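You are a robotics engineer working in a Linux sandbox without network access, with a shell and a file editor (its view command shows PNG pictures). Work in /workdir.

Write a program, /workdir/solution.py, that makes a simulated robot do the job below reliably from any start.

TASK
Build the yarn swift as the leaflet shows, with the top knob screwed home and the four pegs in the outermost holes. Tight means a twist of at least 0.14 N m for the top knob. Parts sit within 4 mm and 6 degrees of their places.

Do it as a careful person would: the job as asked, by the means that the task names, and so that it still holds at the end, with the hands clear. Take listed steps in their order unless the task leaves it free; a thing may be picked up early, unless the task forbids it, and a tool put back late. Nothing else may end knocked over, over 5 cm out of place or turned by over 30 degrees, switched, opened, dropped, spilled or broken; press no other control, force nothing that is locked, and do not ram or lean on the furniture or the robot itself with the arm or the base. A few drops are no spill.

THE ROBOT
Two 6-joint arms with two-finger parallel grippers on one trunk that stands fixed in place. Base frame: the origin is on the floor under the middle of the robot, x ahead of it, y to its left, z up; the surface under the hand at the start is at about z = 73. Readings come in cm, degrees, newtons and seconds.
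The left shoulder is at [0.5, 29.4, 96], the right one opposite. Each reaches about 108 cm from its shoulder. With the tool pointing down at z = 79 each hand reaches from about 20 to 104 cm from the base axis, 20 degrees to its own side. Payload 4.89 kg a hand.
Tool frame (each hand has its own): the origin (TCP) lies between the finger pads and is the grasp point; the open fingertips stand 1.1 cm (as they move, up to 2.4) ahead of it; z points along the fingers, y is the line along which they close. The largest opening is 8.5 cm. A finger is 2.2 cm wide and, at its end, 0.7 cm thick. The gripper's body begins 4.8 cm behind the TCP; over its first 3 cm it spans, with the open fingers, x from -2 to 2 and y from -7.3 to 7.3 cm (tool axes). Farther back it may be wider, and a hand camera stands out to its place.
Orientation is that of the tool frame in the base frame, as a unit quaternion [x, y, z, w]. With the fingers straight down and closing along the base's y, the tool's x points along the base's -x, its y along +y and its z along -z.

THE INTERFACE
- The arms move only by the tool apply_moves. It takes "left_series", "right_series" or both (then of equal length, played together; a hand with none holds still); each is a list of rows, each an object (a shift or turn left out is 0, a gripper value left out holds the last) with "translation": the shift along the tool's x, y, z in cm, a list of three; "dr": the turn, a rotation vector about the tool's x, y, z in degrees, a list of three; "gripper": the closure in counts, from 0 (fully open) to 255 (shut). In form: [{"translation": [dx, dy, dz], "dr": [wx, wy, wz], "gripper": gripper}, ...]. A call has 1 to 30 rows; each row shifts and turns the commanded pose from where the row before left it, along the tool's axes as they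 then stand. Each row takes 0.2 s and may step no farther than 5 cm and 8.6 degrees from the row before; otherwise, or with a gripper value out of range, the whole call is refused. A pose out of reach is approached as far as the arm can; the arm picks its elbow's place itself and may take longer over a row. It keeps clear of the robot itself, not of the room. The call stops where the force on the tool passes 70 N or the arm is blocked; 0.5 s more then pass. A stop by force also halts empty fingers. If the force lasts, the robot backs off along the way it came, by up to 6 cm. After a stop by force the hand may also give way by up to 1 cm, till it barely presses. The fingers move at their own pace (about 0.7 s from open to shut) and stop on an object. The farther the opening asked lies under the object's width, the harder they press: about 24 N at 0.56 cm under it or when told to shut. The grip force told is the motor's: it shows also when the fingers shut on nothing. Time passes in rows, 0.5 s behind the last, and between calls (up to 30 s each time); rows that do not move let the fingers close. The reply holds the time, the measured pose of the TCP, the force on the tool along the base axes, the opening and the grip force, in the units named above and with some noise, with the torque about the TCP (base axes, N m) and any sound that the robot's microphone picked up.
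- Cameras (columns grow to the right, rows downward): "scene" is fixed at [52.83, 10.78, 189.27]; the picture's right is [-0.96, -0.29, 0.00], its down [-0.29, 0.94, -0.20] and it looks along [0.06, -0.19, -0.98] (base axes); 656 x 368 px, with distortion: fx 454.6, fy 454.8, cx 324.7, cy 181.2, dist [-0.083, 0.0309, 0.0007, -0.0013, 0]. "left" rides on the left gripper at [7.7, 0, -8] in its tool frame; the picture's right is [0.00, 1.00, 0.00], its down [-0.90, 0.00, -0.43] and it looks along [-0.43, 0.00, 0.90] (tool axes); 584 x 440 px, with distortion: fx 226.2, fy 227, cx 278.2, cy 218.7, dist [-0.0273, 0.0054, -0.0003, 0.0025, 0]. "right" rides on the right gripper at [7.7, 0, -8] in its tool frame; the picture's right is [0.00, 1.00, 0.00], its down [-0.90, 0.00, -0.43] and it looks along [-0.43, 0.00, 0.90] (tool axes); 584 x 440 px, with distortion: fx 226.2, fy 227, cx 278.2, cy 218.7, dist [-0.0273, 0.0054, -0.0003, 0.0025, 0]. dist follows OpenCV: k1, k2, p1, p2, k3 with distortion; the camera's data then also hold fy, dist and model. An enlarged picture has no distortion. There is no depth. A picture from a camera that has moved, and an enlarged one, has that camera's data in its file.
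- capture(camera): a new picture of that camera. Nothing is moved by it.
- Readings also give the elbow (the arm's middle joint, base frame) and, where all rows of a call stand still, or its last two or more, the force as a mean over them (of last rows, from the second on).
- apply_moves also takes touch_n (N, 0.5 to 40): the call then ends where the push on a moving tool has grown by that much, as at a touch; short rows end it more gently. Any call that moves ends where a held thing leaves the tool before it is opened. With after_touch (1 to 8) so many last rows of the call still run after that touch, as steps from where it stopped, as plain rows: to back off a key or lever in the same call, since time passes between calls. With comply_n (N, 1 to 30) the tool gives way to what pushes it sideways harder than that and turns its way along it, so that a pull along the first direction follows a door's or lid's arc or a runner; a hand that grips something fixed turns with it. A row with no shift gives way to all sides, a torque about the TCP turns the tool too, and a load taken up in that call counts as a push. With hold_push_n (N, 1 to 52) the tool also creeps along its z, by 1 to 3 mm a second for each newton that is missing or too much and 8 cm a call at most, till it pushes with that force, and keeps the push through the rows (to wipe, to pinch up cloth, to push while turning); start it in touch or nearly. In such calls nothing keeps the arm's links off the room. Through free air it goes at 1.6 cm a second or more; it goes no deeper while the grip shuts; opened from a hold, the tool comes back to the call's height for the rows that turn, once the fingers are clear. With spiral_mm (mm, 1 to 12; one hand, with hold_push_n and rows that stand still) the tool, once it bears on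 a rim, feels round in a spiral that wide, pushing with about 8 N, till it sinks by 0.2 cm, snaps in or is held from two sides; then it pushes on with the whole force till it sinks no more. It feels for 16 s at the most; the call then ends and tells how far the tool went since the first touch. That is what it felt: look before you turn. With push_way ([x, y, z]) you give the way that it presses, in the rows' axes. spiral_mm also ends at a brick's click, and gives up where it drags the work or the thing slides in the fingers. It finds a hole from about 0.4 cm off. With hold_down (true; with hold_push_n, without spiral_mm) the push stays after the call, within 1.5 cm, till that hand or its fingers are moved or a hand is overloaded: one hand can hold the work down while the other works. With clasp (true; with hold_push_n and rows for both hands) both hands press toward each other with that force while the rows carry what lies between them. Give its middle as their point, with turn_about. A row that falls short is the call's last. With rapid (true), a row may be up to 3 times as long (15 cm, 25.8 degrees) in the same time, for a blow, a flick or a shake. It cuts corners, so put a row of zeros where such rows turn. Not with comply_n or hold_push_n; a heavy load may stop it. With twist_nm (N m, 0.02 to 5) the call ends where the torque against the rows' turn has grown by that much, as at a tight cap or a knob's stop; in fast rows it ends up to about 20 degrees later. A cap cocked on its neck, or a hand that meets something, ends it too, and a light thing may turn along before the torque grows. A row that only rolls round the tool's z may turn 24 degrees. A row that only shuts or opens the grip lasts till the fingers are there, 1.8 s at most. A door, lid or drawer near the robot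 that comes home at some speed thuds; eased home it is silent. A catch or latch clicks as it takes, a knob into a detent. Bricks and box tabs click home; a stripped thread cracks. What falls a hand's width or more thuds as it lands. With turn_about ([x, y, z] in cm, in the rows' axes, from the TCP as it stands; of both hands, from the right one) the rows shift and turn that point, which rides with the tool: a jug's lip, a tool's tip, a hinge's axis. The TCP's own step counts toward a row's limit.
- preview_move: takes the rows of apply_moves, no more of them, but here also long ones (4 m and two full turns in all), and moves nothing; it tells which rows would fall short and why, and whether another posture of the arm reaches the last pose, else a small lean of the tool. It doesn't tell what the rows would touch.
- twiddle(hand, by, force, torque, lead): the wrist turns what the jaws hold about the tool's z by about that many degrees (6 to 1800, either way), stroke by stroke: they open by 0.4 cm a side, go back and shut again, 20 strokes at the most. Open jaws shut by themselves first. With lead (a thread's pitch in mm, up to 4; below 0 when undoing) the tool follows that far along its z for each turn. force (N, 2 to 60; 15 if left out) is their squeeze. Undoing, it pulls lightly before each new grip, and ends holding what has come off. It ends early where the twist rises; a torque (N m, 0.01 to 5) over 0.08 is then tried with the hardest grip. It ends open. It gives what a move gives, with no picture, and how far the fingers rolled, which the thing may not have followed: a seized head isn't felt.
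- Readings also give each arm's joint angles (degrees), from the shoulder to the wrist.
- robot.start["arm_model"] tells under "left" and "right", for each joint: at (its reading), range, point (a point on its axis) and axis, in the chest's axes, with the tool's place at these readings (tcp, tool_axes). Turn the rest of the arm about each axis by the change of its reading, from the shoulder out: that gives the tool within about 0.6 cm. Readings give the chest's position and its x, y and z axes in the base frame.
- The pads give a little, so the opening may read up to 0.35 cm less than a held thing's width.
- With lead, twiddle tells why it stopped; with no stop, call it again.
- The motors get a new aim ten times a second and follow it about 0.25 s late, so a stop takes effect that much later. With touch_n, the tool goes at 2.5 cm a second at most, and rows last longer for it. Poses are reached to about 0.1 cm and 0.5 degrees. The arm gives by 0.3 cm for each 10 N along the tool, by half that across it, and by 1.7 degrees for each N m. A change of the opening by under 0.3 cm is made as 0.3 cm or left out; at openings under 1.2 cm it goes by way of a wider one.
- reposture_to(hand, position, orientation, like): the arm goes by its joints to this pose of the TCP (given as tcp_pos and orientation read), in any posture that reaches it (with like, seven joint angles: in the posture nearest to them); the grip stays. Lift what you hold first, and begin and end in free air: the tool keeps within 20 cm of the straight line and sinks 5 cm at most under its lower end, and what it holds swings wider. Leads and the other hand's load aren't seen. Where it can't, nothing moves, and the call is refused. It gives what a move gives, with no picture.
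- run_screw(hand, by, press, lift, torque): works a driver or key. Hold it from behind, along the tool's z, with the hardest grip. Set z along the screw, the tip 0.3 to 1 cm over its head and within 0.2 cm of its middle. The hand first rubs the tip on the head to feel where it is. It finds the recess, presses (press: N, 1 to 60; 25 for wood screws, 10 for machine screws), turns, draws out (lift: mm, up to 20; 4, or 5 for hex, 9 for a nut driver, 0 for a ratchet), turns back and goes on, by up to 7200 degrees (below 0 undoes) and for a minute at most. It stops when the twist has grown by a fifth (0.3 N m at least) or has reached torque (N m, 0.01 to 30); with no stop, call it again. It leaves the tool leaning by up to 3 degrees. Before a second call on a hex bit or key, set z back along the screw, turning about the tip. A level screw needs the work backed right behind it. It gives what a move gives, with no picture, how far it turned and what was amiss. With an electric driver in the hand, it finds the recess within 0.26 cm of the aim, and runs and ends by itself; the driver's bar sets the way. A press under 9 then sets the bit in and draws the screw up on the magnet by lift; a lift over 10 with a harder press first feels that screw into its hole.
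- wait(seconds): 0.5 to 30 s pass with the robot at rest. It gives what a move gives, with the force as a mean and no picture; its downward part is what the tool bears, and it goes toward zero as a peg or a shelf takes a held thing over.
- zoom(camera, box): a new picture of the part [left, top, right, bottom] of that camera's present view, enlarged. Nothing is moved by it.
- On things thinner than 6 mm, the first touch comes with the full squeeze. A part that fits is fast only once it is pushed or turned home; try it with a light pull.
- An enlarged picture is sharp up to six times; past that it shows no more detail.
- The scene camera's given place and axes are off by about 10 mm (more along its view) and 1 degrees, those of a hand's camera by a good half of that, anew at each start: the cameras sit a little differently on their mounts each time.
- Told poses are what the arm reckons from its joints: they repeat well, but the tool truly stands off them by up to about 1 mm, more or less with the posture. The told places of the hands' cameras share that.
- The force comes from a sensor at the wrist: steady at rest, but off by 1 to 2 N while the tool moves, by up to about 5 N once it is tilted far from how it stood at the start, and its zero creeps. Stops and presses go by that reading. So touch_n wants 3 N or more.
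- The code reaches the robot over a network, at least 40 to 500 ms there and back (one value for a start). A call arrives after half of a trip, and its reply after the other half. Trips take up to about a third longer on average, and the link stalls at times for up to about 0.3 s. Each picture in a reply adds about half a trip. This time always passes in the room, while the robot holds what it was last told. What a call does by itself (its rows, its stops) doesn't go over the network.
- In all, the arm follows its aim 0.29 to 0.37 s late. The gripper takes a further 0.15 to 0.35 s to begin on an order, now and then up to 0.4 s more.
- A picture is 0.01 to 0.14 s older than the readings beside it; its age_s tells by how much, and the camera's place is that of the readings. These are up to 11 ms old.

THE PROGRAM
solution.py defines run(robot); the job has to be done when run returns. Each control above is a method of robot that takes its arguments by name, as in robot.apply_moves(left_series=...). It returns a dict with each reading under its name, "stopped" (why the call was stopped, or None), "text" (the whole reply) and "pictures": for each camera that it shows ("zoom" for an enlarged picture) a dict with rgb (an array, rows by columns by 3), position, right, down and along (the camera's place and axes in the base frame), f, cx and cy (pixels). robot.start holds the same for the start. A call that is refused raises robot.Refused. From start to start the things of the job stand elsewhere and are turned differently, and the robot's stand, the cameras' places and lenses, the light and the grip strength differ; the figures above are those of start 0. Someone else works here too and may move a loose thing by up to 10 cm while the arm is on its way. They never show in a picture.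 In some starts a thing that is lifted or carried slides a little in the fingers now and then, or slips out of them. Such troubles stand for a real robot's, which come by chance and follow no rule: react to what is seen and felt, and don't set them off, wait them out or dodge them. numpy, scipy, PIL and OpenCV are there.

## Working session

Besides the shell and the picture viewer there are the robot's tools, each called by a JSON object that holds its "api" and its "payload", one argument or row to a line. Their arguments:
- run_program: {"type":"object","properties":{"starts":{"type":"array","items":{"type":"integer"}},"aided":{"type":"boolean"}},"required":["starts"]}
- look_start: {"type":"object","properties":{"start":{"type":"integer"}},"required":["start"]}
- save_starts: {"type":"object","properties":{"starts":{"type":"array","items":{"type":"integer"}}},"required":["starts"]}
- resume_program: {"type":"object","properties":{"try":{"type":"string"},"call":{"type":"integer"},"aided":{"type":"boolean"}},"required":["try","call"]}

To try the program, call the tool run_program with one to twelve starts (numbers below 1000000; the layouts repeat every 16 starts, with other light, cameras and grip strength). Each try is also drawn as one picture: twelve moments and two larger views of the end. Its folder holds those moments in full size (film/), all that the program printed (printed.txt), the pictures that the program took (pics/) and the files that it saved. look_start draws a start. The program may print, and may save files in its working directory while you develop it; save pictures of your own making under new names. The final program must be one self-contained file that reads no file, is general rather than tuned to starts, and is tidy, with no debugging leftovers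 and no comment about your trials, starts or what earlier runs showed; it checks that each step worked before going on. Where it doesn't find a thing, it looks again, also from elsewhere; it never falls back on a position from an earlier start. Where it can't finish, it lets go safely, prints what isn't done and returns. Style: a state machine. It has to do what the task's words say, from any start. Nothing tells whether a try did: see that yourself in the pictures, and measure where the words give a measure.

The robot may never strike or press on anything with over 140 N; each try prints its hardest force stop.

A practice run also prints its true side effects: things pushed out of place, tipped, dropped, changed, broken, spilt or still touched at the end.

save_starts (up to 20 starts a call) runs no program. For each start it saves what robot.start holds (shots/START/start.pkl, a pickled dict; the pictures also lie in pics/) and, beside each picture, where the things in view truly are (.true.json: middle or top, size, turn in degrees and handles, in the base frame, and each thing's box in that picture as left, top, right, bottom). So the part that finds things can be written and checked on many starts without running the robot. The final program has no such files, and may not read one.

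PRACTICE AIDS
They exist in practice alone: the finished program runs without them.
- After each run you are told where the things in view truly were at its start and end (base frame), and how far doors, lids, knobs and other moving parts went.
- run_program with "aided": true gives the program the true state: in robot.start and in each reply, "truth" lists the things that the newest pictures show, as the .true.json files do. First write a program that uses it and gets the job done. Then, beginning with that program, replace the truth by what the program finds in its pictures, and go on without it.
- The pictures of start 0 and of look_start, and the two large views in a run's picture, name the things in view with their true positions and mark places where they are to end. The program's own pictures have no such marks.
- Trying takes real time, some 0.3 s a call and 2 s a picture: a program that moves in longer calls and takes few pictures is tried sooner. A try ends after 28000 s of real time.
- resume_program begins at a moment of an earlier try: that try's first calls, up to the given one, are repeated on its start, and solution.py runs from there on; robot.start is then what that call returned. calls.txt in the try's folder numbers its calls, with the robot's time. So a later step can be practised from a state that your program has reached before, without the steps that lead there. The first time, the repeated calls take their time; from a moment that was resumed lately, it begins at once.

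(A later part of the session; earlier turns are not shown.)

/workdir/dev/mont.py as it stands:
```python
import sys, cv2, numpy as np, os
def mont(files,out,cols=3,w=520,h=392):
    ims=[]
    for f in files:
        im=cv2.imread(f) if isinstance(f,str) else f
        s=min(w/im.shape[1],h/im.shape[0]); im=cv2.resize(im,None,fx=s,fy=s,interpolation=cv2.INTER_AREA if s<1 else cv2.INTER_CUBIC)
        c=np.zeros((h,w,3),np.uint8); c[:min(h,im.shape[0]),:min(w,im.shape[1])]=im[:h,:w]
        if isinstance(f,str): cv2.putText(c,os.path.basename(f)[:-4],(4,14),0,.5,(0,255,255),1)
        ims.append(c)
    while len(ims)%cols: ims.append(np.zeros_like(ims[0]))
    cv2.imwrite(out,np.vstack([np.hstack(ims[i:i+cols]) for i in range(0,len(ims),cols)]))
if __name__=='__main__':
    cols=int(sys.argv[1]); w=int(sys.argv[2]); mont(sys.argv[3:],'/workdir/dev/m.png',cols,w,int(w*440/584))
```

View /workdir/dev/m.png

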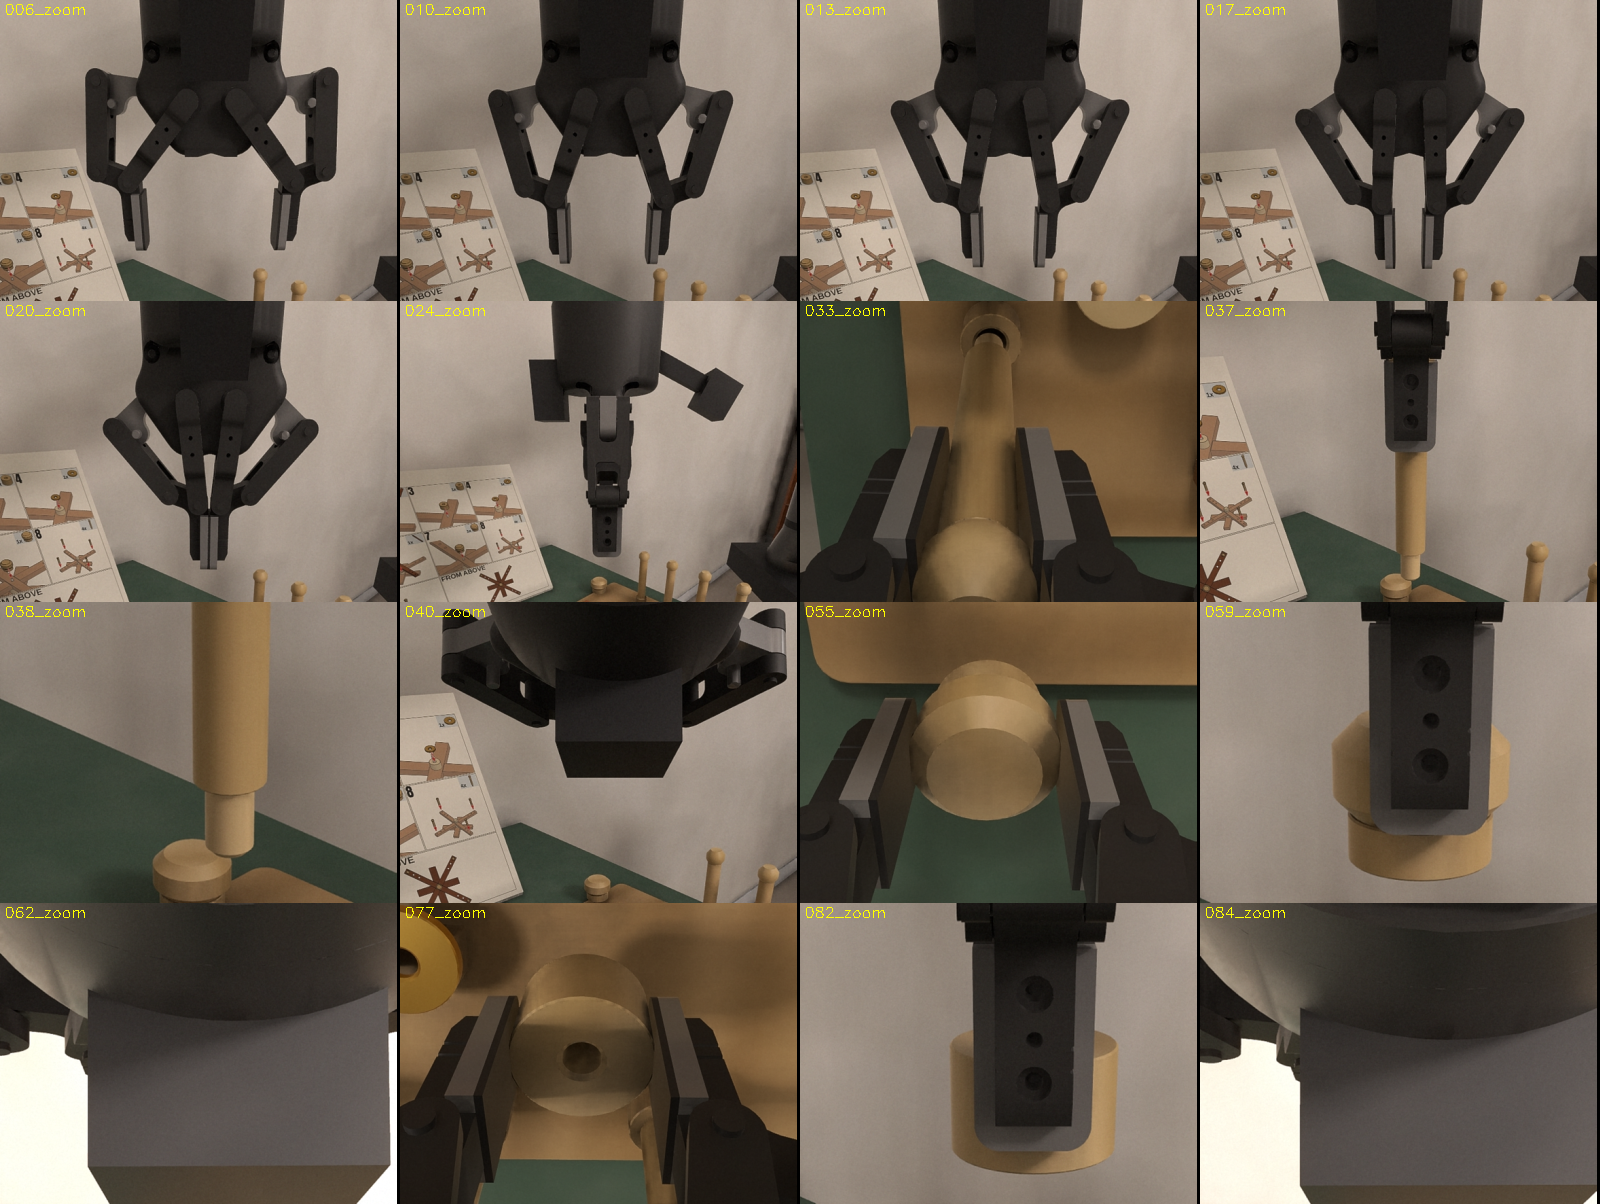

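```bash
cd /workdir && cat > dev/lib1.py << 'EOF'
import time, pickle
import numpy as np, cv2
from scipy.spatial.transform import Rotation as Rot
UP=np.array([0,0,1.])
def unit(v):
    v=np.asarray(v,float); return v/np.linalg.norm(v)
def frame(p=(0,0,0),R=np.eye(3)):
    T=np.eye(4); T[:3,:3]=R; T[:3,3]=p; return T
def turn(axis,deg): return frame(R=Rot.from_euler(axis,deg,degrees=True).as_matrix())
def tool(p,yaw,pitch=0.,roll=0.):
    return frame(p,Rot.from_euler('ZXY',[yaw,180+roll,pitch],degrees=True).as_matrix())
def wrap(a,period=360.): return (a+period/2)%period-period/2
def angles(T):
    a=Rot.from_matrix(T[:3,:3]).as_euler('ZXY',degrees=True) if False else Rot.from_matrix(T[:3,:3]@np.diag([1.,-1,-1])).as_euler('ZXY',degrees=True)
    return np.array([a[0],-a[2],a[1]])
def G(w): return int(np.clip(round((8.53-w)/0.0335),0,255))
class Arm:
    def __init__(s,robot,side):
        s.r=robot; s.side=side; s.last=robot.start; s.sign=1 if side=='right' else -1
        s.base=np.array(robot.start['chest position'])+robot.start['arm_model'][side]['point'][0]
        s.aim=s.pose
    @property
    def pose(s): return frame(s.last[s.side+'_tcp_pos'],Rot.from_quat(s.last[s.side+'_orientation']).as_matrix())
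    def joints(s,T):
        z=T[:3,2]; W=T[:3,3]-24.2*z-s.base
        ph=np.arctan2(W[1],W[0])-np.arcsin(s.sign*13.39/np.hypot(W[0],W[1]))
        u=np.array([np.cos(ph),np.sin(ph),0]); n=np.cross(UP,u); e=unit(np.cross(z,n)); th=np.arctan2(-e[2],e@u)
        P=np.array([W@u-10*np.cos(th),W[2]+10*np.sin(th)])
        q3=np.arccos(np.clip((P@P-42.5**2-39.2**2)/(2*42.5*39.2),-1,1)); q1=np.arctan2(*P)-np.arctan2(39.2*np.sin(q3),42.5+39.2*np.cos(q3))
        q6=s.sign*np.arctan2(np.cross(-e,T[:3,0])@z,-e@T[:3,0])
        return np.degrees([s.sign*ph,q1,0,q3,q1+q3-th,np.pi/2-s.sign*np.arcsin(z@n),q6])
    def call(s,name,**k):
        r=getattr(s.r,name)(**k)
        if 'left_tcp_pos' in r: s.last=r
        if r.get('stopped'): print('STOP',name,r['stopped'][:150])
        return r
    def path(s,T,step=4.5):
        A=s.aim; a,b=angles(A),angles(T); qa,qb=s.joints(A),s.joints(T)
        want=s.sign*((qb[0]-qa[0])-(qb[6]-qa[6])); d=b-a; d[0]=want+wrap(d[0]-want)
        n=int(max(1,np.ceil(np.linalg.norm(T[:3,3]-A[:3,3])/step),np.ceil(np.linalg.norm(d)/8)))
        return [tool(A[:3,3]+(T[:3,3]-A[:3,3])*k/n,*(a+d*k/n)) for k in range(1,n+1)]
    def follow(s,poses,grip=None,**k):
        for i in range(0,len(poses),30):
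            rows=[]
            for T in poses[i:i+30]:
                D=np.linalg.inv(s.aim)@T; s.aim=T
                rows.append({'translation':D[:3,3].tolist(),'dr':Rot.from_matrix(D[:3,:3]).as_rotvec(degrees=True).tolist()})
                if grip is not None: rows[-1]['gripper']=grip
            r=s.call('apply_moves',**{s.side+'_series':rows},**k)
            if r['stopped'] or 'hold_push_n' in k: s.aim=s.pose; break
        return r
    def move(s,T,step=4.5,**k): return s.follow(s.path(T,step),**k)
    def settle(s,T,n=3):
        for i in range(n):
            e=s.pose[:3,3]-T[:3,3]; print('  err',np.round(e,3),np.round(Rot.from_matrix(T[:3,:3].T@s.pose[:3,:3]).as_rotvec(degrees=True),2))
            if np.linalg.norm(e)<0.03: break
            s.aim=s.pose; s.move(T)
    def shift(s,d,**k): return s.move(frame(d)@s.aim,**k)
    def grip(s,w): return s.call('apply_moves',**{s.side+'_series':[{'gripper':G(w)}]})
    def st(s,tag=''):
        r=s.last;h=s.side; print(tag,r['t'],r[h+'_tcp_pos'],'F',r[h+'_contact_force'],'M',r[h+'_torque'],'w',r[h+'_grip_width'],r[h+'_gripper_force'],
          {k:v for k,v in r.items() if not k.startswith(('left','right','chest')) and k not in('text','t','truth','pictures','stopped','arm_model')})
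    def zoom_at(s,P,half):
        T=s.pose; R=T[:3,:3]; c=T[:3,3]+R@np.array([7.7,0,-8.]); A=R@np.array([[0,1,0],[-.902,0,-.4315],[-.4315,0,.902]]).T
        q=A.T@(np.asarray(P)-c); u=278+226*q[0]/q[2]; v=219+226*q[1]/q[2]; w=half*226/q[2]
        box=[max(0,u-w*1.33),max(0,v-w),min(584,u+w*1.33),min(440,v+w)]
        return s.call('zoom',camera=s.side,box=[int(b) for b in box])
def things(r,name):
    return [t for t in r['truth'] if t['name']==name]
EOF
cat > dev/e3.py << 'EOF'
def run(robot):
    L=Arm(robot,'left'); R=Arm(robot,'right')
    def truth(name,i=0):
        t=things(robot.capture(camera='scene'),name); print('   truth',name,[(k['centre'],k['yaw'],k['tilt']) for k in t]); return np.array(t[i]['centre']),t[i]['yaw']
    def near(a,p,yaw,per=180):
        return min([yaw+k*per for k in range(-3,4)],key=lambda y:abs(a.joints(tool(p,y))[6]))
    for a in (L,R): print(np.round(a.joints(a.pose),1),a.last[a.side+'_joint angles'])
    L.move(tool([66,0,88],180)); L.move(tool([55,40,100],180,20)); print(np.round(L.joints(L.pose),1),L.last['left_joint angles'])
    def drop(a,T,push=8,sp=3):
        a.move(frame([0,0,1.5])@T); a.settle(frame([0,0,1.5])@T); a.st('above')
    # cross foot
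    c,y=truth('cross foot'); y=near(R,c,y); d=np.array([np.cos(np.radians(y)),np.sin(np.radians(y)),0])
    g=c-4.2*d+[0,0,1.6]
    R.move(tool(g+[0,0,12],y),grip=G(6)); R.move(tool(g,y)); R.settle(tool(g,y)); R.grip(0); R.st('grip'); R.shift([0,0,9]); R.st('lift'); R.zoom_at(c+[0,0,9],5)
    f,fy=truth('swift foot'); y=near(R,f,fy+90); d=np.array([np.cos(np.radians(y)),np.sin(np.radians(y)),0])
    g=np.array([f[0],f[1],74.1])-4.2*d+[0,0,1.6]
    R.move(tool(g+[0,0,9],y)); R.settle(tool(g+[0,0,9],y)); f,fy=truth('swift foot'); R.zoom_at(f+[0,0,4],5)
    R.move(tool(g-[0,0,.3],y),step=.5,touch_n=5); R.st('down'); R.zoom_at(f,5); truth('cross foot'); truth('swift foot')
    R.follow([R.aim]*8,hold_push_n=10); R.st('push'); truth('cross foot')
    R.grip(6); R.shift([0,0,14]); truth('cross foot')
    for name,dz,zs,w,yaw in (('spacer',2.0,76.3,5,47),('brass washer',1.9,77.6,4.6,47)):
        c,_=truth(name); y=near(R,c,yaw); g=c+[0,0,dz]
        R.move(tool([g[0],g[1],92],y),grip=G(w)); c,_=truth(name); g=c+[0,0,dz]; R.move(tool(g,y)); R.settle(tool(g,y)); R.grip(0); R.st('grip'); R.shift([0,0,9]); R.st('lift'); R.zoom_at(c+[0,0,9],3)
        f,fy=truth('swift foot'); y=near(R,f,fy+45,90); g=np.array([f[0],f[1],zs+dz])
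        T=tool([f[0],f[1],85],y); R.move(T); R.settle(T); R.zoom_at(f+[0,0,4],4)
        R.move(tool(g-[0,0,.3],y),step=.5,touch_n=5); R.st('down'); truth(name)
        R.follow([R.aim]*8,hold_push_n=10,spiral_mm=3); R.st('push'); print(R.last['text'][:300]); truth(name)
        R.grip(w); R.shift([0,0,14]); truth(name); truth('swift foot')
    R.move(tool([45,-35,98],180))
EOF
cat dev/lib1.py dev/e3.py > solution.py; python3 -c "
exec(open('dev/lib1.py').read())
print(np.round(tool([0,0,0],30,20,10),2), angles(tool([0,0,0],30,20,10)), np.round(tool([0,0,0],180,20),2))"
```

```text
[[ 0.84  0.49  0.21  0.  ]
 [ 0.42 -0.85  0.31  0.  ]
 [ 0.34 -0.17 -0.93  0.  ]
 [ 0.    0.    0.    1.  ]] [30. 20. 10.] [[-0.94  0.   -0.34  0.  ]
 [ 0.    1.    0.    0.  ]
 [ 0.34  0.   -0.94  0.  ]
 [ 0.    0.    0.    1.  ]]
```

{"api": "run_program", "payload": {
  "starts": [0],
  "aided": true
}}

```text
start 0: the program ran to its end; ended at 123 s after 73 calls; force stops 0; side effects: none; picture: runs/005_start0/film.png
truly, at the start (base frame, cm): swift foot middle [74.1, -0.8, 76.8], turned -100.0 degrees; cross foot middle [45.8, -23.4, 74.9], turned -43.0 degrees; spacer middle [43.7, -30.2, 74.9], turned 37.0 degrees; brass washer middle [40.7, -25.9, 74.9], turned -133.0 degrees; swift arm middle [94.2, 11.3, 75.5], turned -48.0 degrees; swift arm middle [99.2, 15.7, 75.5], turned -48.0 degrees; yarn peg middle [29.3, -22.8, 79.7], turned -133.0 degrees; yarn peg middle [33.7, -26.9, 79.7], turned -133.0 degrees; yarn peg middle [38.1, -31.0, 79.7], turned -133.0 degrees; yarn peg middle [42.5, -35.1, 79.7], turned -133.0 degrees; top knob middle [51.2, -40.5, 75.2], turned 48.0 degrees; parts board middle [41.8, -27.6, 74.3], turned -133.0 degrees
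truly, at the end (base frame, cm): swift foot middle [74.4, -0.9, 76.8], turned -102.0 degrees; cross foot middle [74.4, -0.9, 74.1], turned -12.0 degrees; spacer middle [74.4, -0.9, 76.3], turned 34.0 degrees; brass washer middle [74.4, -0.9, 77.6], turned -150.0 degrees; swift arm middle [94.2, 11.3, 75.5], turned -48.0 degrees; swift arm middle [99.2, 15.7, 75.5], turned -48.0 degrees; yarn peg middle [29.5, -22.6, 79.7], turned -122.0 degrees; yarn peg middle [33.8, -26.7, 79.7], turned -120.0 degrees; yarn peg middle [38.2, -30.9, 79.7], turned -125.0 degrees; yarn peg middle [42.6, -35.0, 79.7], turned -130.0 degrees; top knob middle [51.1, -40.5, 75.2], turned 47.0 degrees; parts board middle [42.0, -27.6, 74.3], turned -133.0 degrees; leaflet middle [84.2, -35.9, 86.3], turned -139.0 degrees
and)': "the force on the tool changed by as much as was asked; the commanded pose now lies on the row's line, as far along as the tool got"}
   truth spacer [([74.1, -0.7, 76.3], 26.0, 0)]
push 71.7 [74.44, -1.05, 77.85] F [-1.8, 4.7, 7.6] M [0.07, 0.02, 0.01] w 3.25 24.1 {'the right tool went since the first touch': [0.37, -0.32, -0.37]}
t: 71.7
left_tcp_pos: [54.95, 39.99, 100.04]
left_orientation: [-0.001, 0.985, 0.0, -0.175]
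left_contact_force: [-0.3, 0.1, 0.7]
left_mean force: [-0.3, 0.07, 0.49]
left_torque: [-0.03, -0.08, 0.0]
left_grip_width: 8.53
left_gripper_force: 0.1
left_joint angles: [-11.5, 12.0, 0.0, 95.0, 87.3, 93.9, 
   truth spacer [([74.3, -1.1, 76.3], 34.0, 0)]
   truth spacer [([74.3, -1.1, 76.3], 34.0, 0)]
   truth swift foot [([74.3, -1.1, 76.8], -101.0, 0)]
   truth brass washer [([40.8, -25.9, 74.9], -133.0, 0)]
   truth brass washer [([40.8, -25.9, 74.9], -133.0, 0)]
  err [-0.08 -0.13 -0.28] [0.22 0.35 0.23]
  err [-0.03 -0.02 -0.03] [-0.26  0.01 -0.29]
  err [ 0.05  0.01 -0.02] [-0.03 -0.51  0.23]
grip 86.6 [40.77, -25.91, 76.79] F [-0.5, 0.5, -0.4] M [0.06, -0.01, 0.03] w 3.04 24.5 {}
lift 87.8 [40.78, -25.91, 85.79] F [0.3, -0.2, -0.5] M [0.05, 0.04, 0.0] w 3.04 23.9 {}
   truth swift foot [([74.3, -1.1, 76.8], -101.0, 0)]
  err [-0.01  0.12 -0.2 ] [ 0.08  0.14 -0.3 ]
  err [ 0.01 -0.04 -0.02] [0.08 0.14 0.17]
  err [ 0.01 -0.04 -0.01] [0.08 0.14 0.17]
STOP apply_moves stopped in row 12 (right hand): the force on the tool changed by as much as was asked; the commanded pose now lies on the row's line, as far along as 
down 98.0 [74.28, -1.06, 79.74] F [-0.3, 0.0, 0.6] M [0.01, -0.07, 0.02] w 3.04 23.1 {'stopped in row 12 (right hand)': "the force on the tool changed by as much as was asked; the commanded pose now lies on the row's line, as far along as the tool got"}
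   truth brass washer [([74.3, -1.0, 77.9], -146.0, 0)]
push 115.7 [74.51, -0.91, 79.73] F [-4.9, 4.1, 7.6] M [0.05, 0.1, 0.01] w 3.04 23.6 {'the right tool went since the first touch': [0.19, 0.13, 0.02]}
t: 115.7
left_tcp_pos: [54.94, 39.99, 100.04]
left_orientation: [-0.001, 0.985, 0.0, -0.175]
left_contact_force: [-0.5, 1.0, -0.2]
left_mean force: [-0.57, 1.07, -0.27]
left_torque: [-0.14, -0.05, 0.03]
left_grip_width: 8.53
left_gripper_force: 0.0
left_joint angles: [-11.5, 12.0, 0.0, 95.0, 87.3, 9
   truth brass washer [([74.5, -0.9, 77.8], -146.0, 0)]
   truth brass washer [([74.4, -0.9, 77.6], -150.0, 0)]
   truth swift foot [([74.4, -0.9, 76.8], -102.0, 0)]
```

```bash
cd /workdir; d=$(ls -d runs/* | tail -1); cut -c1-220 $d/printed.txt | head -70; wc -l $d/calls.txt; python3 dev/mont.py 4 400 $d/pics/0*_zoom.png
```

```text
[ 23.6  16.    0.   85.4 101.3  90.   23.6] [23.6, 16.0, 0.0, 85.3, 101.3, 90.0, 23.6]
[-15.6 -14.3   0.  112.4  98.1  90.  -15.6] [-15.6, -14.3, 0.0, 112.4, 98.1, 90.0, -15.6]
[-11.6  11.9   0.   95.1  87.3  93.7 -10.9] [-11.6, 11.9, 0.0, 95.1, 87.4, 93.7, -10.8]
   truth cross foot [([45.8, -23.4, 74.9], -43.0, 0)]
  err [-0.002 -0.006  0.01 ] [ 0.15  0.06 -0.04]
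grip 10.6 [48.86, -26.28, 76.5] F [-0.1, 0.0, 0.2] M [-0.08, -0.08, 0.02] w 4.0 23.4 {}
lift 11.8 [48.88, -26.3, 85.46] F [0.3, 0.4, -1.8] M [-0.1, 0.0, 0.0] w 4.0 23.6 {}
   truth swift foot [([74.1, -0.8, 76.8], -100.0, 0)]
  err [-0.026  0.089  0.   ] [-0.11  0.01 -0.02]
  err [ 0.014 -0.071  0.06 ] [-0.12 -0.1  -0.02]
  err [ 0.024 -0.071 -0.03 ] [-0.12 -0.1  -0.02]
   truth swift foot [([74.1, -0.8, 76.8], -100.0, 0)]
STOP apply_moves stopped in row 19 (right hand): the force on the tool changed by as much as was asked; the commanded pose now lies on the row's line, as far along as 
down 23.7 [78.21, -1.5, 75.68] F [-0.5, -1.4, 1.8] M [0.18, 0.18, 0.14] w 4.0 24.0 {'stopped in row 19 (right hand)': "the force on the tool changed by as much as was asked; the commanded pose now lies on the row's line,
   truth cross foot [([74.0, -0.8, 74.1], -10.0, 0)]
   truth swift foot [([74.0, -0.8, 76.8], -100.0, 0)]
push 27.0 [78.22, -1.5, 75.68] F [-3.4, -2.7, 9.9] M [0.15, 0.12, 0.03] w 4.0 23.0 {}
   truth cross foot [([74.0, -0.8, 74.1], -10.0, 0)]
   truth cross foot [([74.0, -0.8, 74.1], -10.0, 0)]
   truth spacer [([43.7, -30.2, 74.9], 37.0, 0)]
   truth spacer [([43.7, -30.2, 74.9], 37.0, 0)]
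  err [-0.07 -0.02 -0.33] [ 0.16  0.2  -0.03]
  err [ 0.    0.02 -0.08] [0.32 0.14 0.08]
  err [0.   0.02 0.06] [-0.11 -0.05  0.08]
grip 41.5 [43.72, -30.19, 76.83] F [-0.2, -0.7, -0.4] M [0.09, -0.02, 0.01] w 3.35 23.4 {}
lift 42.9 [43.67, -30.18, 85.86] F [0.6, -0.4, -0.6] M [0.06, 0.1, 0.0] w 3.35 23.5 {}
   truth swift foot [([74.0, -0.8, 76.8], -100.0, 0)]
  err [-0.07  0.09 -0.01] [-0.12 -0.4  -0.17]
  err [ 0.   -0.03  0.01] [ 0.15  0.29 -0.17]
  err [ 0.   -0.03  0.02] [0.15 0.29 0.31]
STOP apply_moves stopped in row 14 (right hand): the force on the tool changed by as much as was asked; the commanded pose now lies on the row's line, as far along as 
down 54.0 [74.07, -0.73, 78.22] F [0.4, -1.0, 0.7] M [0.14, 0.04, 0.01] w 3.35 23.5 {'stopped in row 14 (right hand)': "the force on the tool changed by as much as was asked; the commanded pose now lies on the row's line
   truth spacer [([74.1, -0.7, 76.3], 26.0, 0)]
push 71.7 [74.44, -1.05, 77.85] F [-1.8, 4.7, 7.6] M [0.07, 0.02, 0.01] w 3.25 24.1 {'the right tool went since the first touch': [0.37, -0.32, -0.37]}
t: 71.7
left_tcp_pos: [54.95, 39.99, 100.04]
left_orientation: [-0.001, 0.985, 0.0, -0.175]
left_contact_force: [-0.3, 0.1, 0.7]
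left_mean force: [-0.3, 0.07, 0.49]
left_torque: [-0.03, -0.08, 0.0]
left_grip_width: 8.53
left_gripper_force: 0.1
left_joint angles: [-11.5, 12.0, 0.0, 95.0, 87.3, 93.9, 
   truth spacer [([74.3, -1.1, 76.3], 34.0, 0)]
   truth spacer [([74.3, -1.1, 76.3], 34.0, 0)]
   truth swift foot [([74.3, -1.1, 76.8], -101.0, 0)]
   truth brass washer [([40.8, -25.9, 74.9], -133.0, 0)]
   truth brass washer [([40.8, -25.9, 74.9], -133.0, 0)]
  err [-0.08 -0.13 -0.28] [0.22 0.35 0.23]
  err [-0.03 -0.02 -0.03] [-0.26  0.01 -0.29]
  err [ 0.05  0.01 -0.02] [-0.03 -0.51  0.23]
grip 86.6 [40.77, -25.91, 76.79] F [-0.5, 0.5, -0.4] M [0.06, -0.01, 0.03] w 3.04 24.5 {}
lift 87.8 [40.78, -25.91, 85.79] F [0.3, -0.2, -0.5] M [0.05, 0.04, 0.0] w 3.04 23.9 {}
   truth swift foot [([74.3, -1.1, 76.8], -101.0, 0)]
  err [-0.01  0.12 -0.2 ] [ 0.08  0.14 -0.3 ]
  err [ 0.01 -0.04 -0.02] [0.08 0.14 0.17]
  err [ 0.01 -0.04 -0.01] [0.08 0.14 0.17]
STOP apply_moves stopped in row 12 (right hand): the force on the tool changed by as much as was asked; the commanded pose now lies on the row's line, as far along as 
down 98.0 [74.28, -1.06, 79.74] F [-0.3, 0.0, 0.6] M [0.01, -0.07, 0.02] w 3.04 23.1 {'stopped in row 12 (right hand)': "the force on the tool changed by as much as was asked; the commanded pose now lies on the row's lin
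   truth brass washer [([74.3, -1.0, 77.9], -146.0, 0)]
push 115.7 [74.51, -0.91, 79.73] F [-4.9, 4.1, 7.6] M [0.05, 0.1, 0.01] w 3.04 23.6 {'the right tool went since the first touch': [0.19, 0.13, 0.02]}
t: 115.7
left_tcp_pos: [54.94, 39.99, 100.04]
left_orientation: [-0.001, 0.985, 0.0, -0.175]
left_contact_force: [-0.5, 1.0, -0.2]
left_mean force: [-0.57, 1.07, -0.27]
left_torque: [-0.14, -0.05, 0.03]
left_grip_width: 8.53
left_gripper_force: 0.0
left_joint angles: [-11.5, 12.0, 0.0, 95.0, 87.3, 9
73 runs/005_start0/calls.txt
```

View /workdir/dev/m.png

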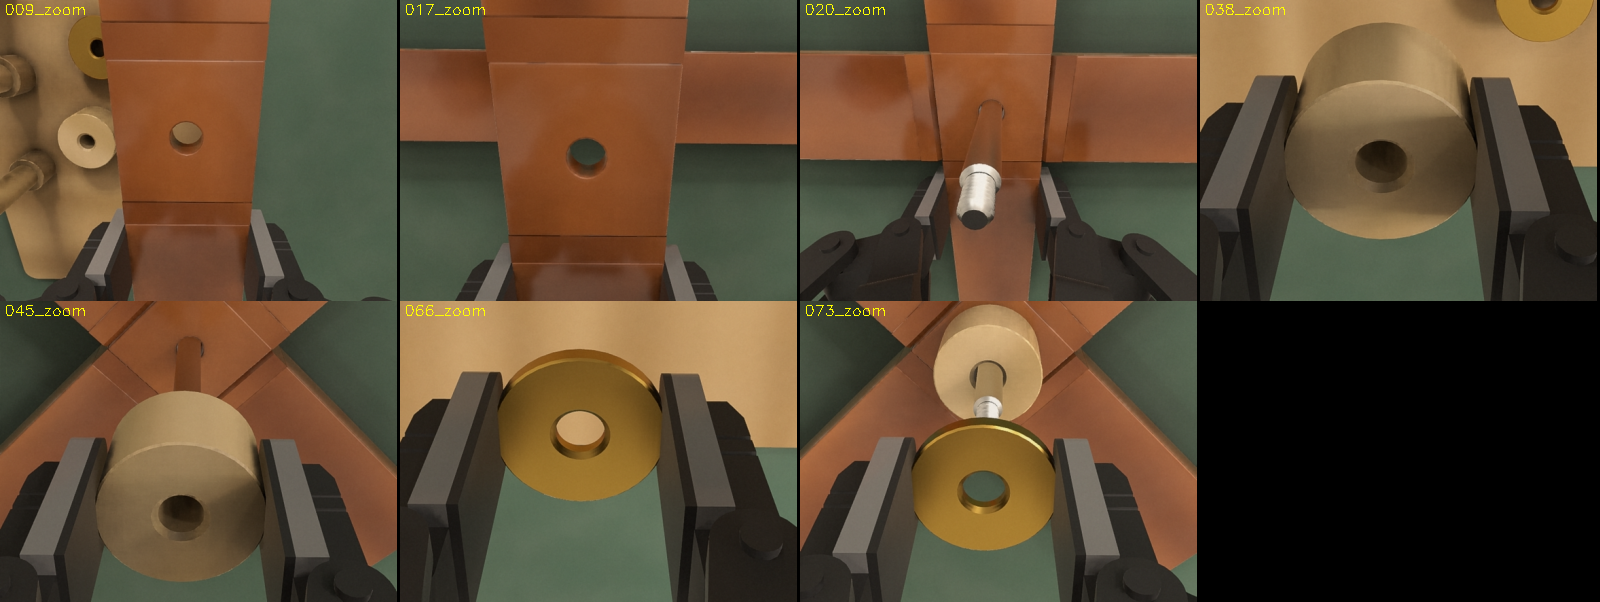

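```bash
cd /workdir && python3 - << 'EOF'
s=open('dev/lib1.py').read()
s=s.replace("if r.get('stopped'): print('STOP',name,r['stopped'][:150])","if r.get('stopped'): print('STOP',name,r['stopped'][:80])")
s=s.replace("if not k.startswith(('left','right','chest'))","if not k.startswith(('left','right','chest','stopped'))")
s=s.replace("s.base=np.array(robot.start['chest position'])+robot.start['arm_model'][side]['point'][0]","s.base=np.array([6,-42*s.sign,96.])")
s=s.replace("e=s.pose[:3,3]-T[:3,3]; print(","e=s.pose[:3,3]-T[:3,3]; 0 and print(")
open('dev/lib1.py','w').write(s)
EOF
cat > dev/e4.py << 'EOF'
def run(robot):
    print(list(robot.start))
    L=Arm(robot,'left'); R=Arm(robot,'right')
    def truth(name,i=0):
        t=things(robot.capture(camera='scene'),name); print('   truth',name,[(k['centre'],k['yaw'],k['tilt']) for k in t]); return np.array(t[i]['centre']),t[i]['yaw']
    def near(a,p,yaw,per=180):
        return min([yaw+k*per for k in range(-3,4)],key=lambda y:abs(a.joints(tool(p,y))[6]))
    def dirn(y): return np.array([np.cos(np.radians(y)),np.sin(np.radians(y)),0])
    for i,(off,pitch) in enumerate(((3.8,20),(3.8,20))):
        c,y=truth('swift arm',i); g=c-off*dirn(y)+[0,0,1.3]-0.6*dirn(y)
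        L.move(tool(g+[0,0,10],y,pitch),grip=G(4.6)); print(np.round(L.joints(L.pose)))
        L.zoom_at(c,6)
        L.move(tool(g,y,pitch)); L.settle(tool(g,y,pitch)); L.grip(0); L.st('grip'); L.shift([0,0,9]); L.st('lift'); L.zoom_at(c+[0,0,9],4)
        f,fy=truth('swift foot'); y2=fy+45 if i==0 else truth('swift arm')[1]-90
        g=np.array([f[0],f[1],78.7])-off*dirn(y2)+[0,0,1.3]-0.6*dirn(y2)
        T=tool(g+[0,0,4],y2,pitch); L.move(frame([0,0,2])@T); L.move(T); L.settle(T); L.zoom_at(f+[0,0,4],4)
        L.move(tool(g-[0,0,.3],y2,pitch),step=.5,touch_n=4); L.st('down'); L.zoom_at(f+[0,0,2],4); truth('swift arm')
        L.grip(4.6); L.shift([0,0,10]); truth('swift arm'); truth('swift foot')
    L.move(tool([55,40,100],-90))
    c,_=truth('top knob'); y=137; g=c+[0,0,2.3]
    R.move(tool([g[0],g[1],92],y),grip=G(5.5)); c,_=truth('top knob'); g=c+[0,0,2.3]; R.move(tool(g,y)); R.settle(tool(g,y)); R.grip(0); R.st('grip'); R.shift([0,0,13]); 
    f,fy=truth('swift foot'); T=tool([f[0],f[1],86],180); R.move(frame([0,0,4])@T); R.move(T); R.settle(T); R.zoom_at(f+[0,0,4],4)
    R.move(tool([f[0],f[1],82],180),step=.3,touch_n=4); R.st('down'); truth('top knob'); R.zoom_at(f+[0,0,4],4)
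    for k in range(3):
        r=R.call('twiddle',hand='right',by=720,force=15,torque=0.2,lead=1.0); R.st('tw'); print([l for l in r['text'].split('\n') if not l.startswith(('left','right_','chest'))]); truth('top knob'); truth('swift arm'); truth('swift foot')
EOF
cat dev/lib1.py dev/e4.py > solution.py
```

```text
(no output)
```

{"api": "resume_program", "payload": {
  "try": "005_start0",
  "call": 73,
  "aided": true
}}

```text
start 0: the program ran to its end; ended at 378 s after 79 calls; force stops 0; side effects: none; picture: runs/006_start0/film.png
truly, at the start (base frame, cm): swift foot middle [74.1, -0.8, 76.8], turned -100.0 degrees; cross foot middle [45.8, -23.4, 74.9], turned -43.0 degrees; spacer middle [43.7, -30.2, 74.9], turned 37.0 degrees; brass washer middle [40.7, -25.9, 74.9], turned -133.0 degrees; swift arm middle [94.2, 11.3, 75.5], turned -48.0 degrees; swift arm middle [99.2, 15.7, 75.5], turned -48.0 degrees; yarn peg middle [29.3, -22.8, 79.7], turned -133.0 degrees; yarn peg middle [33.7, -26.9, 79.7], turned -133.0 degrees; yarn peg middle [38.1, -31.0, 79.7], turned -133.0 degrees; yarn peg middle [42.5, -35.1, 79.7], turned -133.0 degrees; top knob middle [51.2, -40.5, 75.2], turned 48.0 degrees; parts board middle [41.8, -27.6, 74.3], turned -133.0 degrees
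truly, at the end (base frame, cm): swift foot middle [74.3, -1.0, 76.8], turned -100.0 degrees; cross foot middle [74.3, -1.0, 74.1], turned -12.0 degrees; spacer middle [74.3, -1.0, 76.3], turned 33.0 degrees; brass washer middle [74.3, -0.9, 77.6], turned -150.0 degrees; swift arm middle [74.3, -1.0, 78.7], turned -57.0 degrees; swift arm middle [74.4, -1.0, 78.7], turned -147.0 degrees; yarn peg middle [29.5, -22.6, 79.7], turned -122.0 degrees; yarn peg middle [33.8, -26.7, 79.7], turned -120.0 degrees; yarn peg middle [38.2, -30.9, 79.7], turned -125.0 degrees; yarn peg middle [42.6, -35.0, 79.7], turned -130.0 degrees; top knob middle [74.3, -1.0, 81.1], turned 95.0 degrees; parts board middle [96.7, 13.5, 73.8], turned -138.0 degrees; leaflet middle [84.2, -35.9, 86.3], turned -139.0 degrees; parts board middle [42.0, -27.6, 74.3], turned -133.0 degrees
75.5], -48.0, 180)]
[  2.  62.   0.  42. 118.  76. 136.]
grip 159.0 [96.27, 18.92, 76.83] F [0.0, 0.6, 0.2] M [-0.14, -0.11, -0.03] w 2.99 23.8 {}
lift 160.2 [96.28, 18.91, 85.79] F [0.3, 0.8, -0.9] M [-0.04, 0.08, -0.07] w 2.99 23.4 {}
   truth swift foot [([74.4, -0.9, 76.8], -102.0, 0)]
   truth swift arm [([74.4, -1.0, 78.7], -57.0, 0), ([99.2, 15.7, 84.5], -48.0, 180)]
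STOP apply_moves stopped in row 9 (left hand): the force on the tool changed by as much as was as
down 172.1 [78.02, 1.5, 79.98] F [-0.6, 0.8, 0.9] M [-0.12, -0.1, 0.05] w 2.99 23.9 {}
   truth swift arm [([74.4, -0.9, 78.7], -57.0, 0), ([74.4, -0.8, 78.7], -147.0, 180)]
   truth swift arm [([74.4, -0.9, 78.7], -57.0, 0), ([74.4, -0.8, 78.7], -147.0, 180)]
   truth swift foot [([74.4, -0.9, 76.8], -102.0, 0)]
   truth top knob [([51.1, -40.5, 75.2], 47.0, 0)]
   truth top knob [([51.1, -40.5, 75.2], 47.0, 0)]
grip 188.9 [51.12, -40.47, 77.55] F [-0.5, 0.0, 0.0] M [-0.02, -0.07, 0.02] w 3.59 24.0 {}
   truth swift foot [([74.4, -0.9, 76.8], -102.0, 0)]
STOP apply_moves stopped in row 9 (right hand): the force on the tool changed by as much as was a
down 198.7 [74.38, -0.93, 84.02] F [-0.5, -0.1, 0.5] M [-0.02, -0.09, 0.01] w 3.59 23.4 {}
   truth top knob [([74.4, -0.9, 81.7], 90.0, 0)]
tw 254.2 [74.4, -0.96, 83.78] F [0.0, -0.3, -0.2] M [0.06, 0.0, 0.0] w 5.36 0.1 {'fingers rolled': 720.0, 'strokes': 6}
['t: 254.2', 'fingers rolled: 720.0', 'strokes: 6']
   truth top knob [([74.4, -0.9, 81.5], 91.0, 0)]
   truth swift arm [([74.3, -0.9, 78.7], -57.0, 0), ([74.3, -0.9, 78.7], -147.0, 180)]
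   truth swift foot [([74.4, -0.9, 76.8], -102.0, 0)]
tw 312.0 [74.48, -1.0, 83.65] F [0.2, -0.3, 0.2] M [0.05, -0.01, 0.02] w 5.36 0.1 {'fingers rolled': 720.0, 'strokes': 6}
['t: 312.0', 'fingers rolled: 720.0', 'strokes: 6']
   truth top knob [([74.3, -0.9, 81.3], 94.0, 0)]
   truth swift arm [([74.3, -0.9, 78.7], -57.0, 0), ([74.4, -0.9, 78.7], -147.0, 180)]
   truth swift foot [([74.3, -0.9, 76.8], -102.0, 0)]
STOP twiddle the twist at the wrist rose to the torque asked for
tw 376.8 [74.45, -1.01, 83.57] F [-0.1, -0.1, -0.4] M [0.01, -0.03, 0.0] w 5.36 0.1 {'fingers rolled': 671.0, 'strokes': 7}
['t: 376.8', 'fingers rolled: 671.0', 'strokes: 7', 'stopped: the twist at the wrist rose to the torque asked for']
   truth top knob [([74.3, -1.0, 81.1], 95.0, 0)]
   truth swift arm [([74.3, -1.0, 78.7], -57.0, 0), ([74.4, -1.0, 78.7], -147.0, 180)]
   truth swift foot [([74.3, -1.0, 76.8], -100.0, 0)]
```

```bash
cd /workdir; d=$(ls -d runs/* | tail -1); cut -c1-200 $d/printed.txt | head -32; tail -22 $d/calls.txt | tr '\n' ';'; python3 dev/mont.py 4 400 $d/pics/*_zoom.png
```

```text
['stopped', 'text', 't', 'left_tcp_pos', 'left_orientation', 'left_contact_force', 'left_torque', 'left_grip_width', 'left_gripper_force', 'left_joint angles', 'left_elbow', 'right_tcp_pos', 'right_or
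   truth swift arm [([94.2, 11.3, 75.5], -48.0, 0), ([99.2, 15.7, 75.5], -48.0, 180)]
[  6.  55.   0.  55. 125.  77. 139.]
grip 134.7 [91.27, 14.58, 76.78] F [-1.7, 1.3, 1.9] M [0.01, -0.02, 0.01] w 2.99 23.9 {}
lift 136.0 [91.2, 14.55, 85.73] F [0.0, 0.5, -0.9] M [0.02, 0.03, -0.05] w 2.99 23.9 {}
   truth swift foot [([74.4, -0.9, 76.8], -102.0, 0)]
STOP apply_moves stopped in row 9 (left hand): the force on the tool changed by as much as was as
down 146.0 [72.0, 2.75, 79.95] F [-0.4, 1.4, 1.5] M [-0.05, -0.09, -0.01] w 2.99 24.0 {}
   truth swift arm [([74.4, -1.0, 78.7], -57.0, 0), ([99.2, 15.7, 75.5], -48.0, 180)]
   truth swift arm [([74.4, -1.0, 78.7], -57.0, 0), ([99.2, 15.7, 75.5], -48.0, 180)]
   truth swift foot [([74.4, -0.9, 76.8], -102.0, 0)]
   truth swift arm [([74.4, -1.0, 78.7], -57.0, 0), ([99.2, 15.7, 75.5], -48.0, 180)]
[  2.  62.   0.  42. 118.  76. 136.]
grip 159.0 [96.27, 18.92, 76.83] F [0.0, 0.6, 0.2] M [-0.14, -0.11, -0.03] w 2.99 23.8 {}
lift 160.2 [96.28, 18.91, 85.79] F [0.3, 0.8, -0.9] M [-0.04, 0.08, -0.07] w 2.99 23.4 {}
   truth swift foot [([74.4, -0.9, 76.8], -102.0, 0)]
   truth swift arm [([74.4, -1.0, 78.7], -57.0, 0), ([99.2, 15.7, 84.5], -48.0, 180)]
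STOP apply_moves stopped in row 9 (left hand): the force on the tool changed by as much as was as
down 172.1 [78.02, 1.5, 79.98] F [-0.6, 0.8, 0.9] M [-0.12, -0.1, 0.05] w 2.99 23.9 {}
   truth swift arm [([74.4, -0.9, 78.7], -57.0, 0), ([74.4, -0.8, 78.7], -147.0, 180)]
   truth swift arm [([74.4, -0.9, 78.7], -57.0, 0), ([74.4, -0.8, 78.7], -147.0, 180)]
   truth swift foot [([74.4, -0.9, 76.8], -102.0, 0)]
   truth top knob [([51.1, -40.5, 75.2], 47.0, 0)]
   truth top knob [([51.1, -40.5, 75.2], 47.0, 0)]
grip 188.9 [51.12, -40.47, 77.55] F [-0.5, 0.0, 0.0] M [-0.02, -0.07, 0.02] w 3.59 24.0 {}
   truth swift foot [([74.4, -0.9, 76.8], -102.0, 0)]
STOP apply_moves stopped in row 9 (right hand): the force on the tool changed by as much as was a
down 198.7 [74.38, -0.93, 84.02] F [-0.5, -0.1, 0.5] M [-0.02, -0.09, 0.01] w 3.59 23.4 {}
   truth top knob [([74.4, -0.9, 81.7], 90.0, 0)]
tw 254.2 [74.4, -0.96, 83.78] F [0.0, -0.3, -0.2] M [0.06, 0.0, 0.0] w 5.36 0.1 {'fingers rolled': 720.0, 'strokes': 6}
['t: 254.2', 'fingers rolled: 720.0', 'strokes: 6']
   truth top knob [([74.4, -0.9, 81.5], 91.0, 0)]
131 188.9 s apply_moves;132 190.3 s apply_moves;133 190.5 s capture;134 193.8 s apply_moves;135 194.9 s apply_moves;136 195.9 s apply_moves;137 196.1 s zoom;138 198.7 s apply_moves;139 198.9 s capture;140 199.2 s zoom;141 254.2 s twiddle;142 254.3 s capture;143 254.6 s capture;144 254.9 s capture;145 312.0 s twiddle;146 312.2 s capture;147 312.5 s capture;148 312.7 s capture;149 376.8 s twiddle;150 377.0 s capture;151 377.2 s capture;152 377.5 s capture;
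```

View /workdir/dev/m.png

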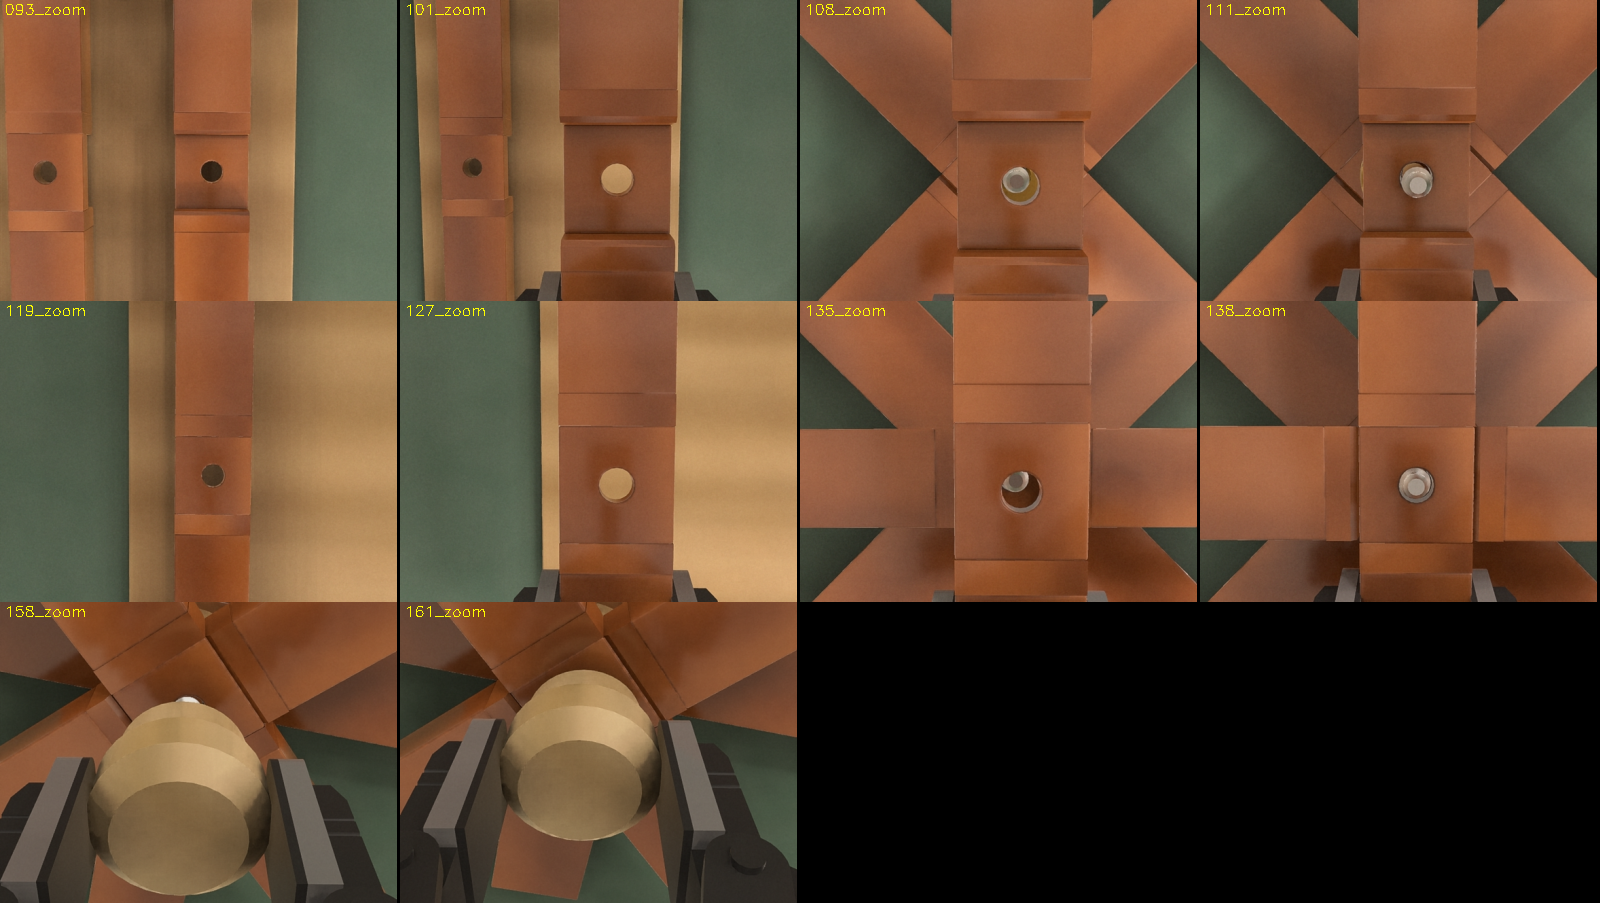

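```bash
cd /workdir && grep -n "twiddle" runs/006_start0/calls.txt; cat > dev/e5.py << 'EOF'
def run(robot):
    L=Arm(robot,'left'); R=Arm(robot,'right')
    def truth(name,i=0):
        t=things(robot.capture(camera='scene'),name); print('   truth',name,[(k['centre'],k['yaw'],k['tilt']) for k in t]); return np.array(t[i]['centre']),t[i]['yaw']
    def near(a,p,yaw,per=180):
        return min([yaw+k*per for k in range(-3,4)],key=lambda y:abs(a.joints(tool(p,y))[6]))
    def dirn(y): return np.array([np.cos(np.radians(y)),np.sin(np.radians(y)),0])
    def roll(deg,step=24,lead=0,**k):
        n=int(np.ceil(abs(deg)/step)); return R.call('apply_moves',right_series=[{'dr':[0,0,deg/n],'translation':[0,0,lead*deg/n/360]}]*n,**k)
    q=lambda:R.last['right_joint angles'][6]
    done=False
    for k in range(4):
        roll(-160-q()); R.grip(0); R.st('grip'); r=roll(320,12,0.1,twist_nm=0.08); R.st('turn %.0f'%q()); truth('top knob')
        if r['stopped']: done=True; break
        R.grip(4.6)
    truth('swift foot')
    if q()>100: R.grip(4.6); roll(-100); R.grip(0)
    for k in range(10):
        roll(4,4); R.st('t %.0f'%q())
        if abs(R.last['right_torque'][2])>0.3: break
    truth('top knob'); truth('swift foot'); truth('swift arm')
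    R.grip(5.5); R.aim=R.pose; R.shift([0,0,12])
    f,_=truth('swift foot'); _,ay=truth('swift arm')
    for i,(k,pitch,dz) in enumerate(((3,30,1.5),(2,0,3.0))):
        c,_=truth('yarn peg',k); y=137; T=tool(c+[0,0,dz],y,pitch)
        R.move(frame([0,0,12])@T,grip=G(4)); R.move(T); R.settle(T); R.grip(0); R.st('grip'); R.shift([0,0,3]); R.zoom_at(c+[0,0,1],4); R.shift([0,0,9])
        h=np.array([f[0],f[1],79.6+5.75-1.6])+19.2*dirn(ay+(0,-90)[i]); T=tool(h+[0,0,dz],(-60,180)[i],pitch)
        R.move(frame([0,0,8])@T); R.move(frame([0,0,3])@T); R.settle(frame([0,0,3])@T); R.zoom_at(h-[0,0,3.5],3)
        R.move(frame([0,0,-.3])@T,step=.3,touch_n=4); R.st('down'); truth('yarn peg'); R.zoom_at(h-[0,0,3.5],3); truth('swift arm')
        R.follow([R.aim]*5,hold_push_n=6,push_way=(R.aim[:3,:3].T@-UP).tolist()); R.st('push'); truth('yarn peg'); truth('swift arm'); R.zoom_at(h-[0,0,3.5],3)
        R.grip(4); R.shift([0,0,10]); truth('yarn peg'); truth('swift arm')
EOF
cat dev/lib1.py dev/e5.py > solution.py
```

```text
141:141 254.2 s twiddle
145:145 312.0 s twiddle
149:149 376.8 s twiddle
```

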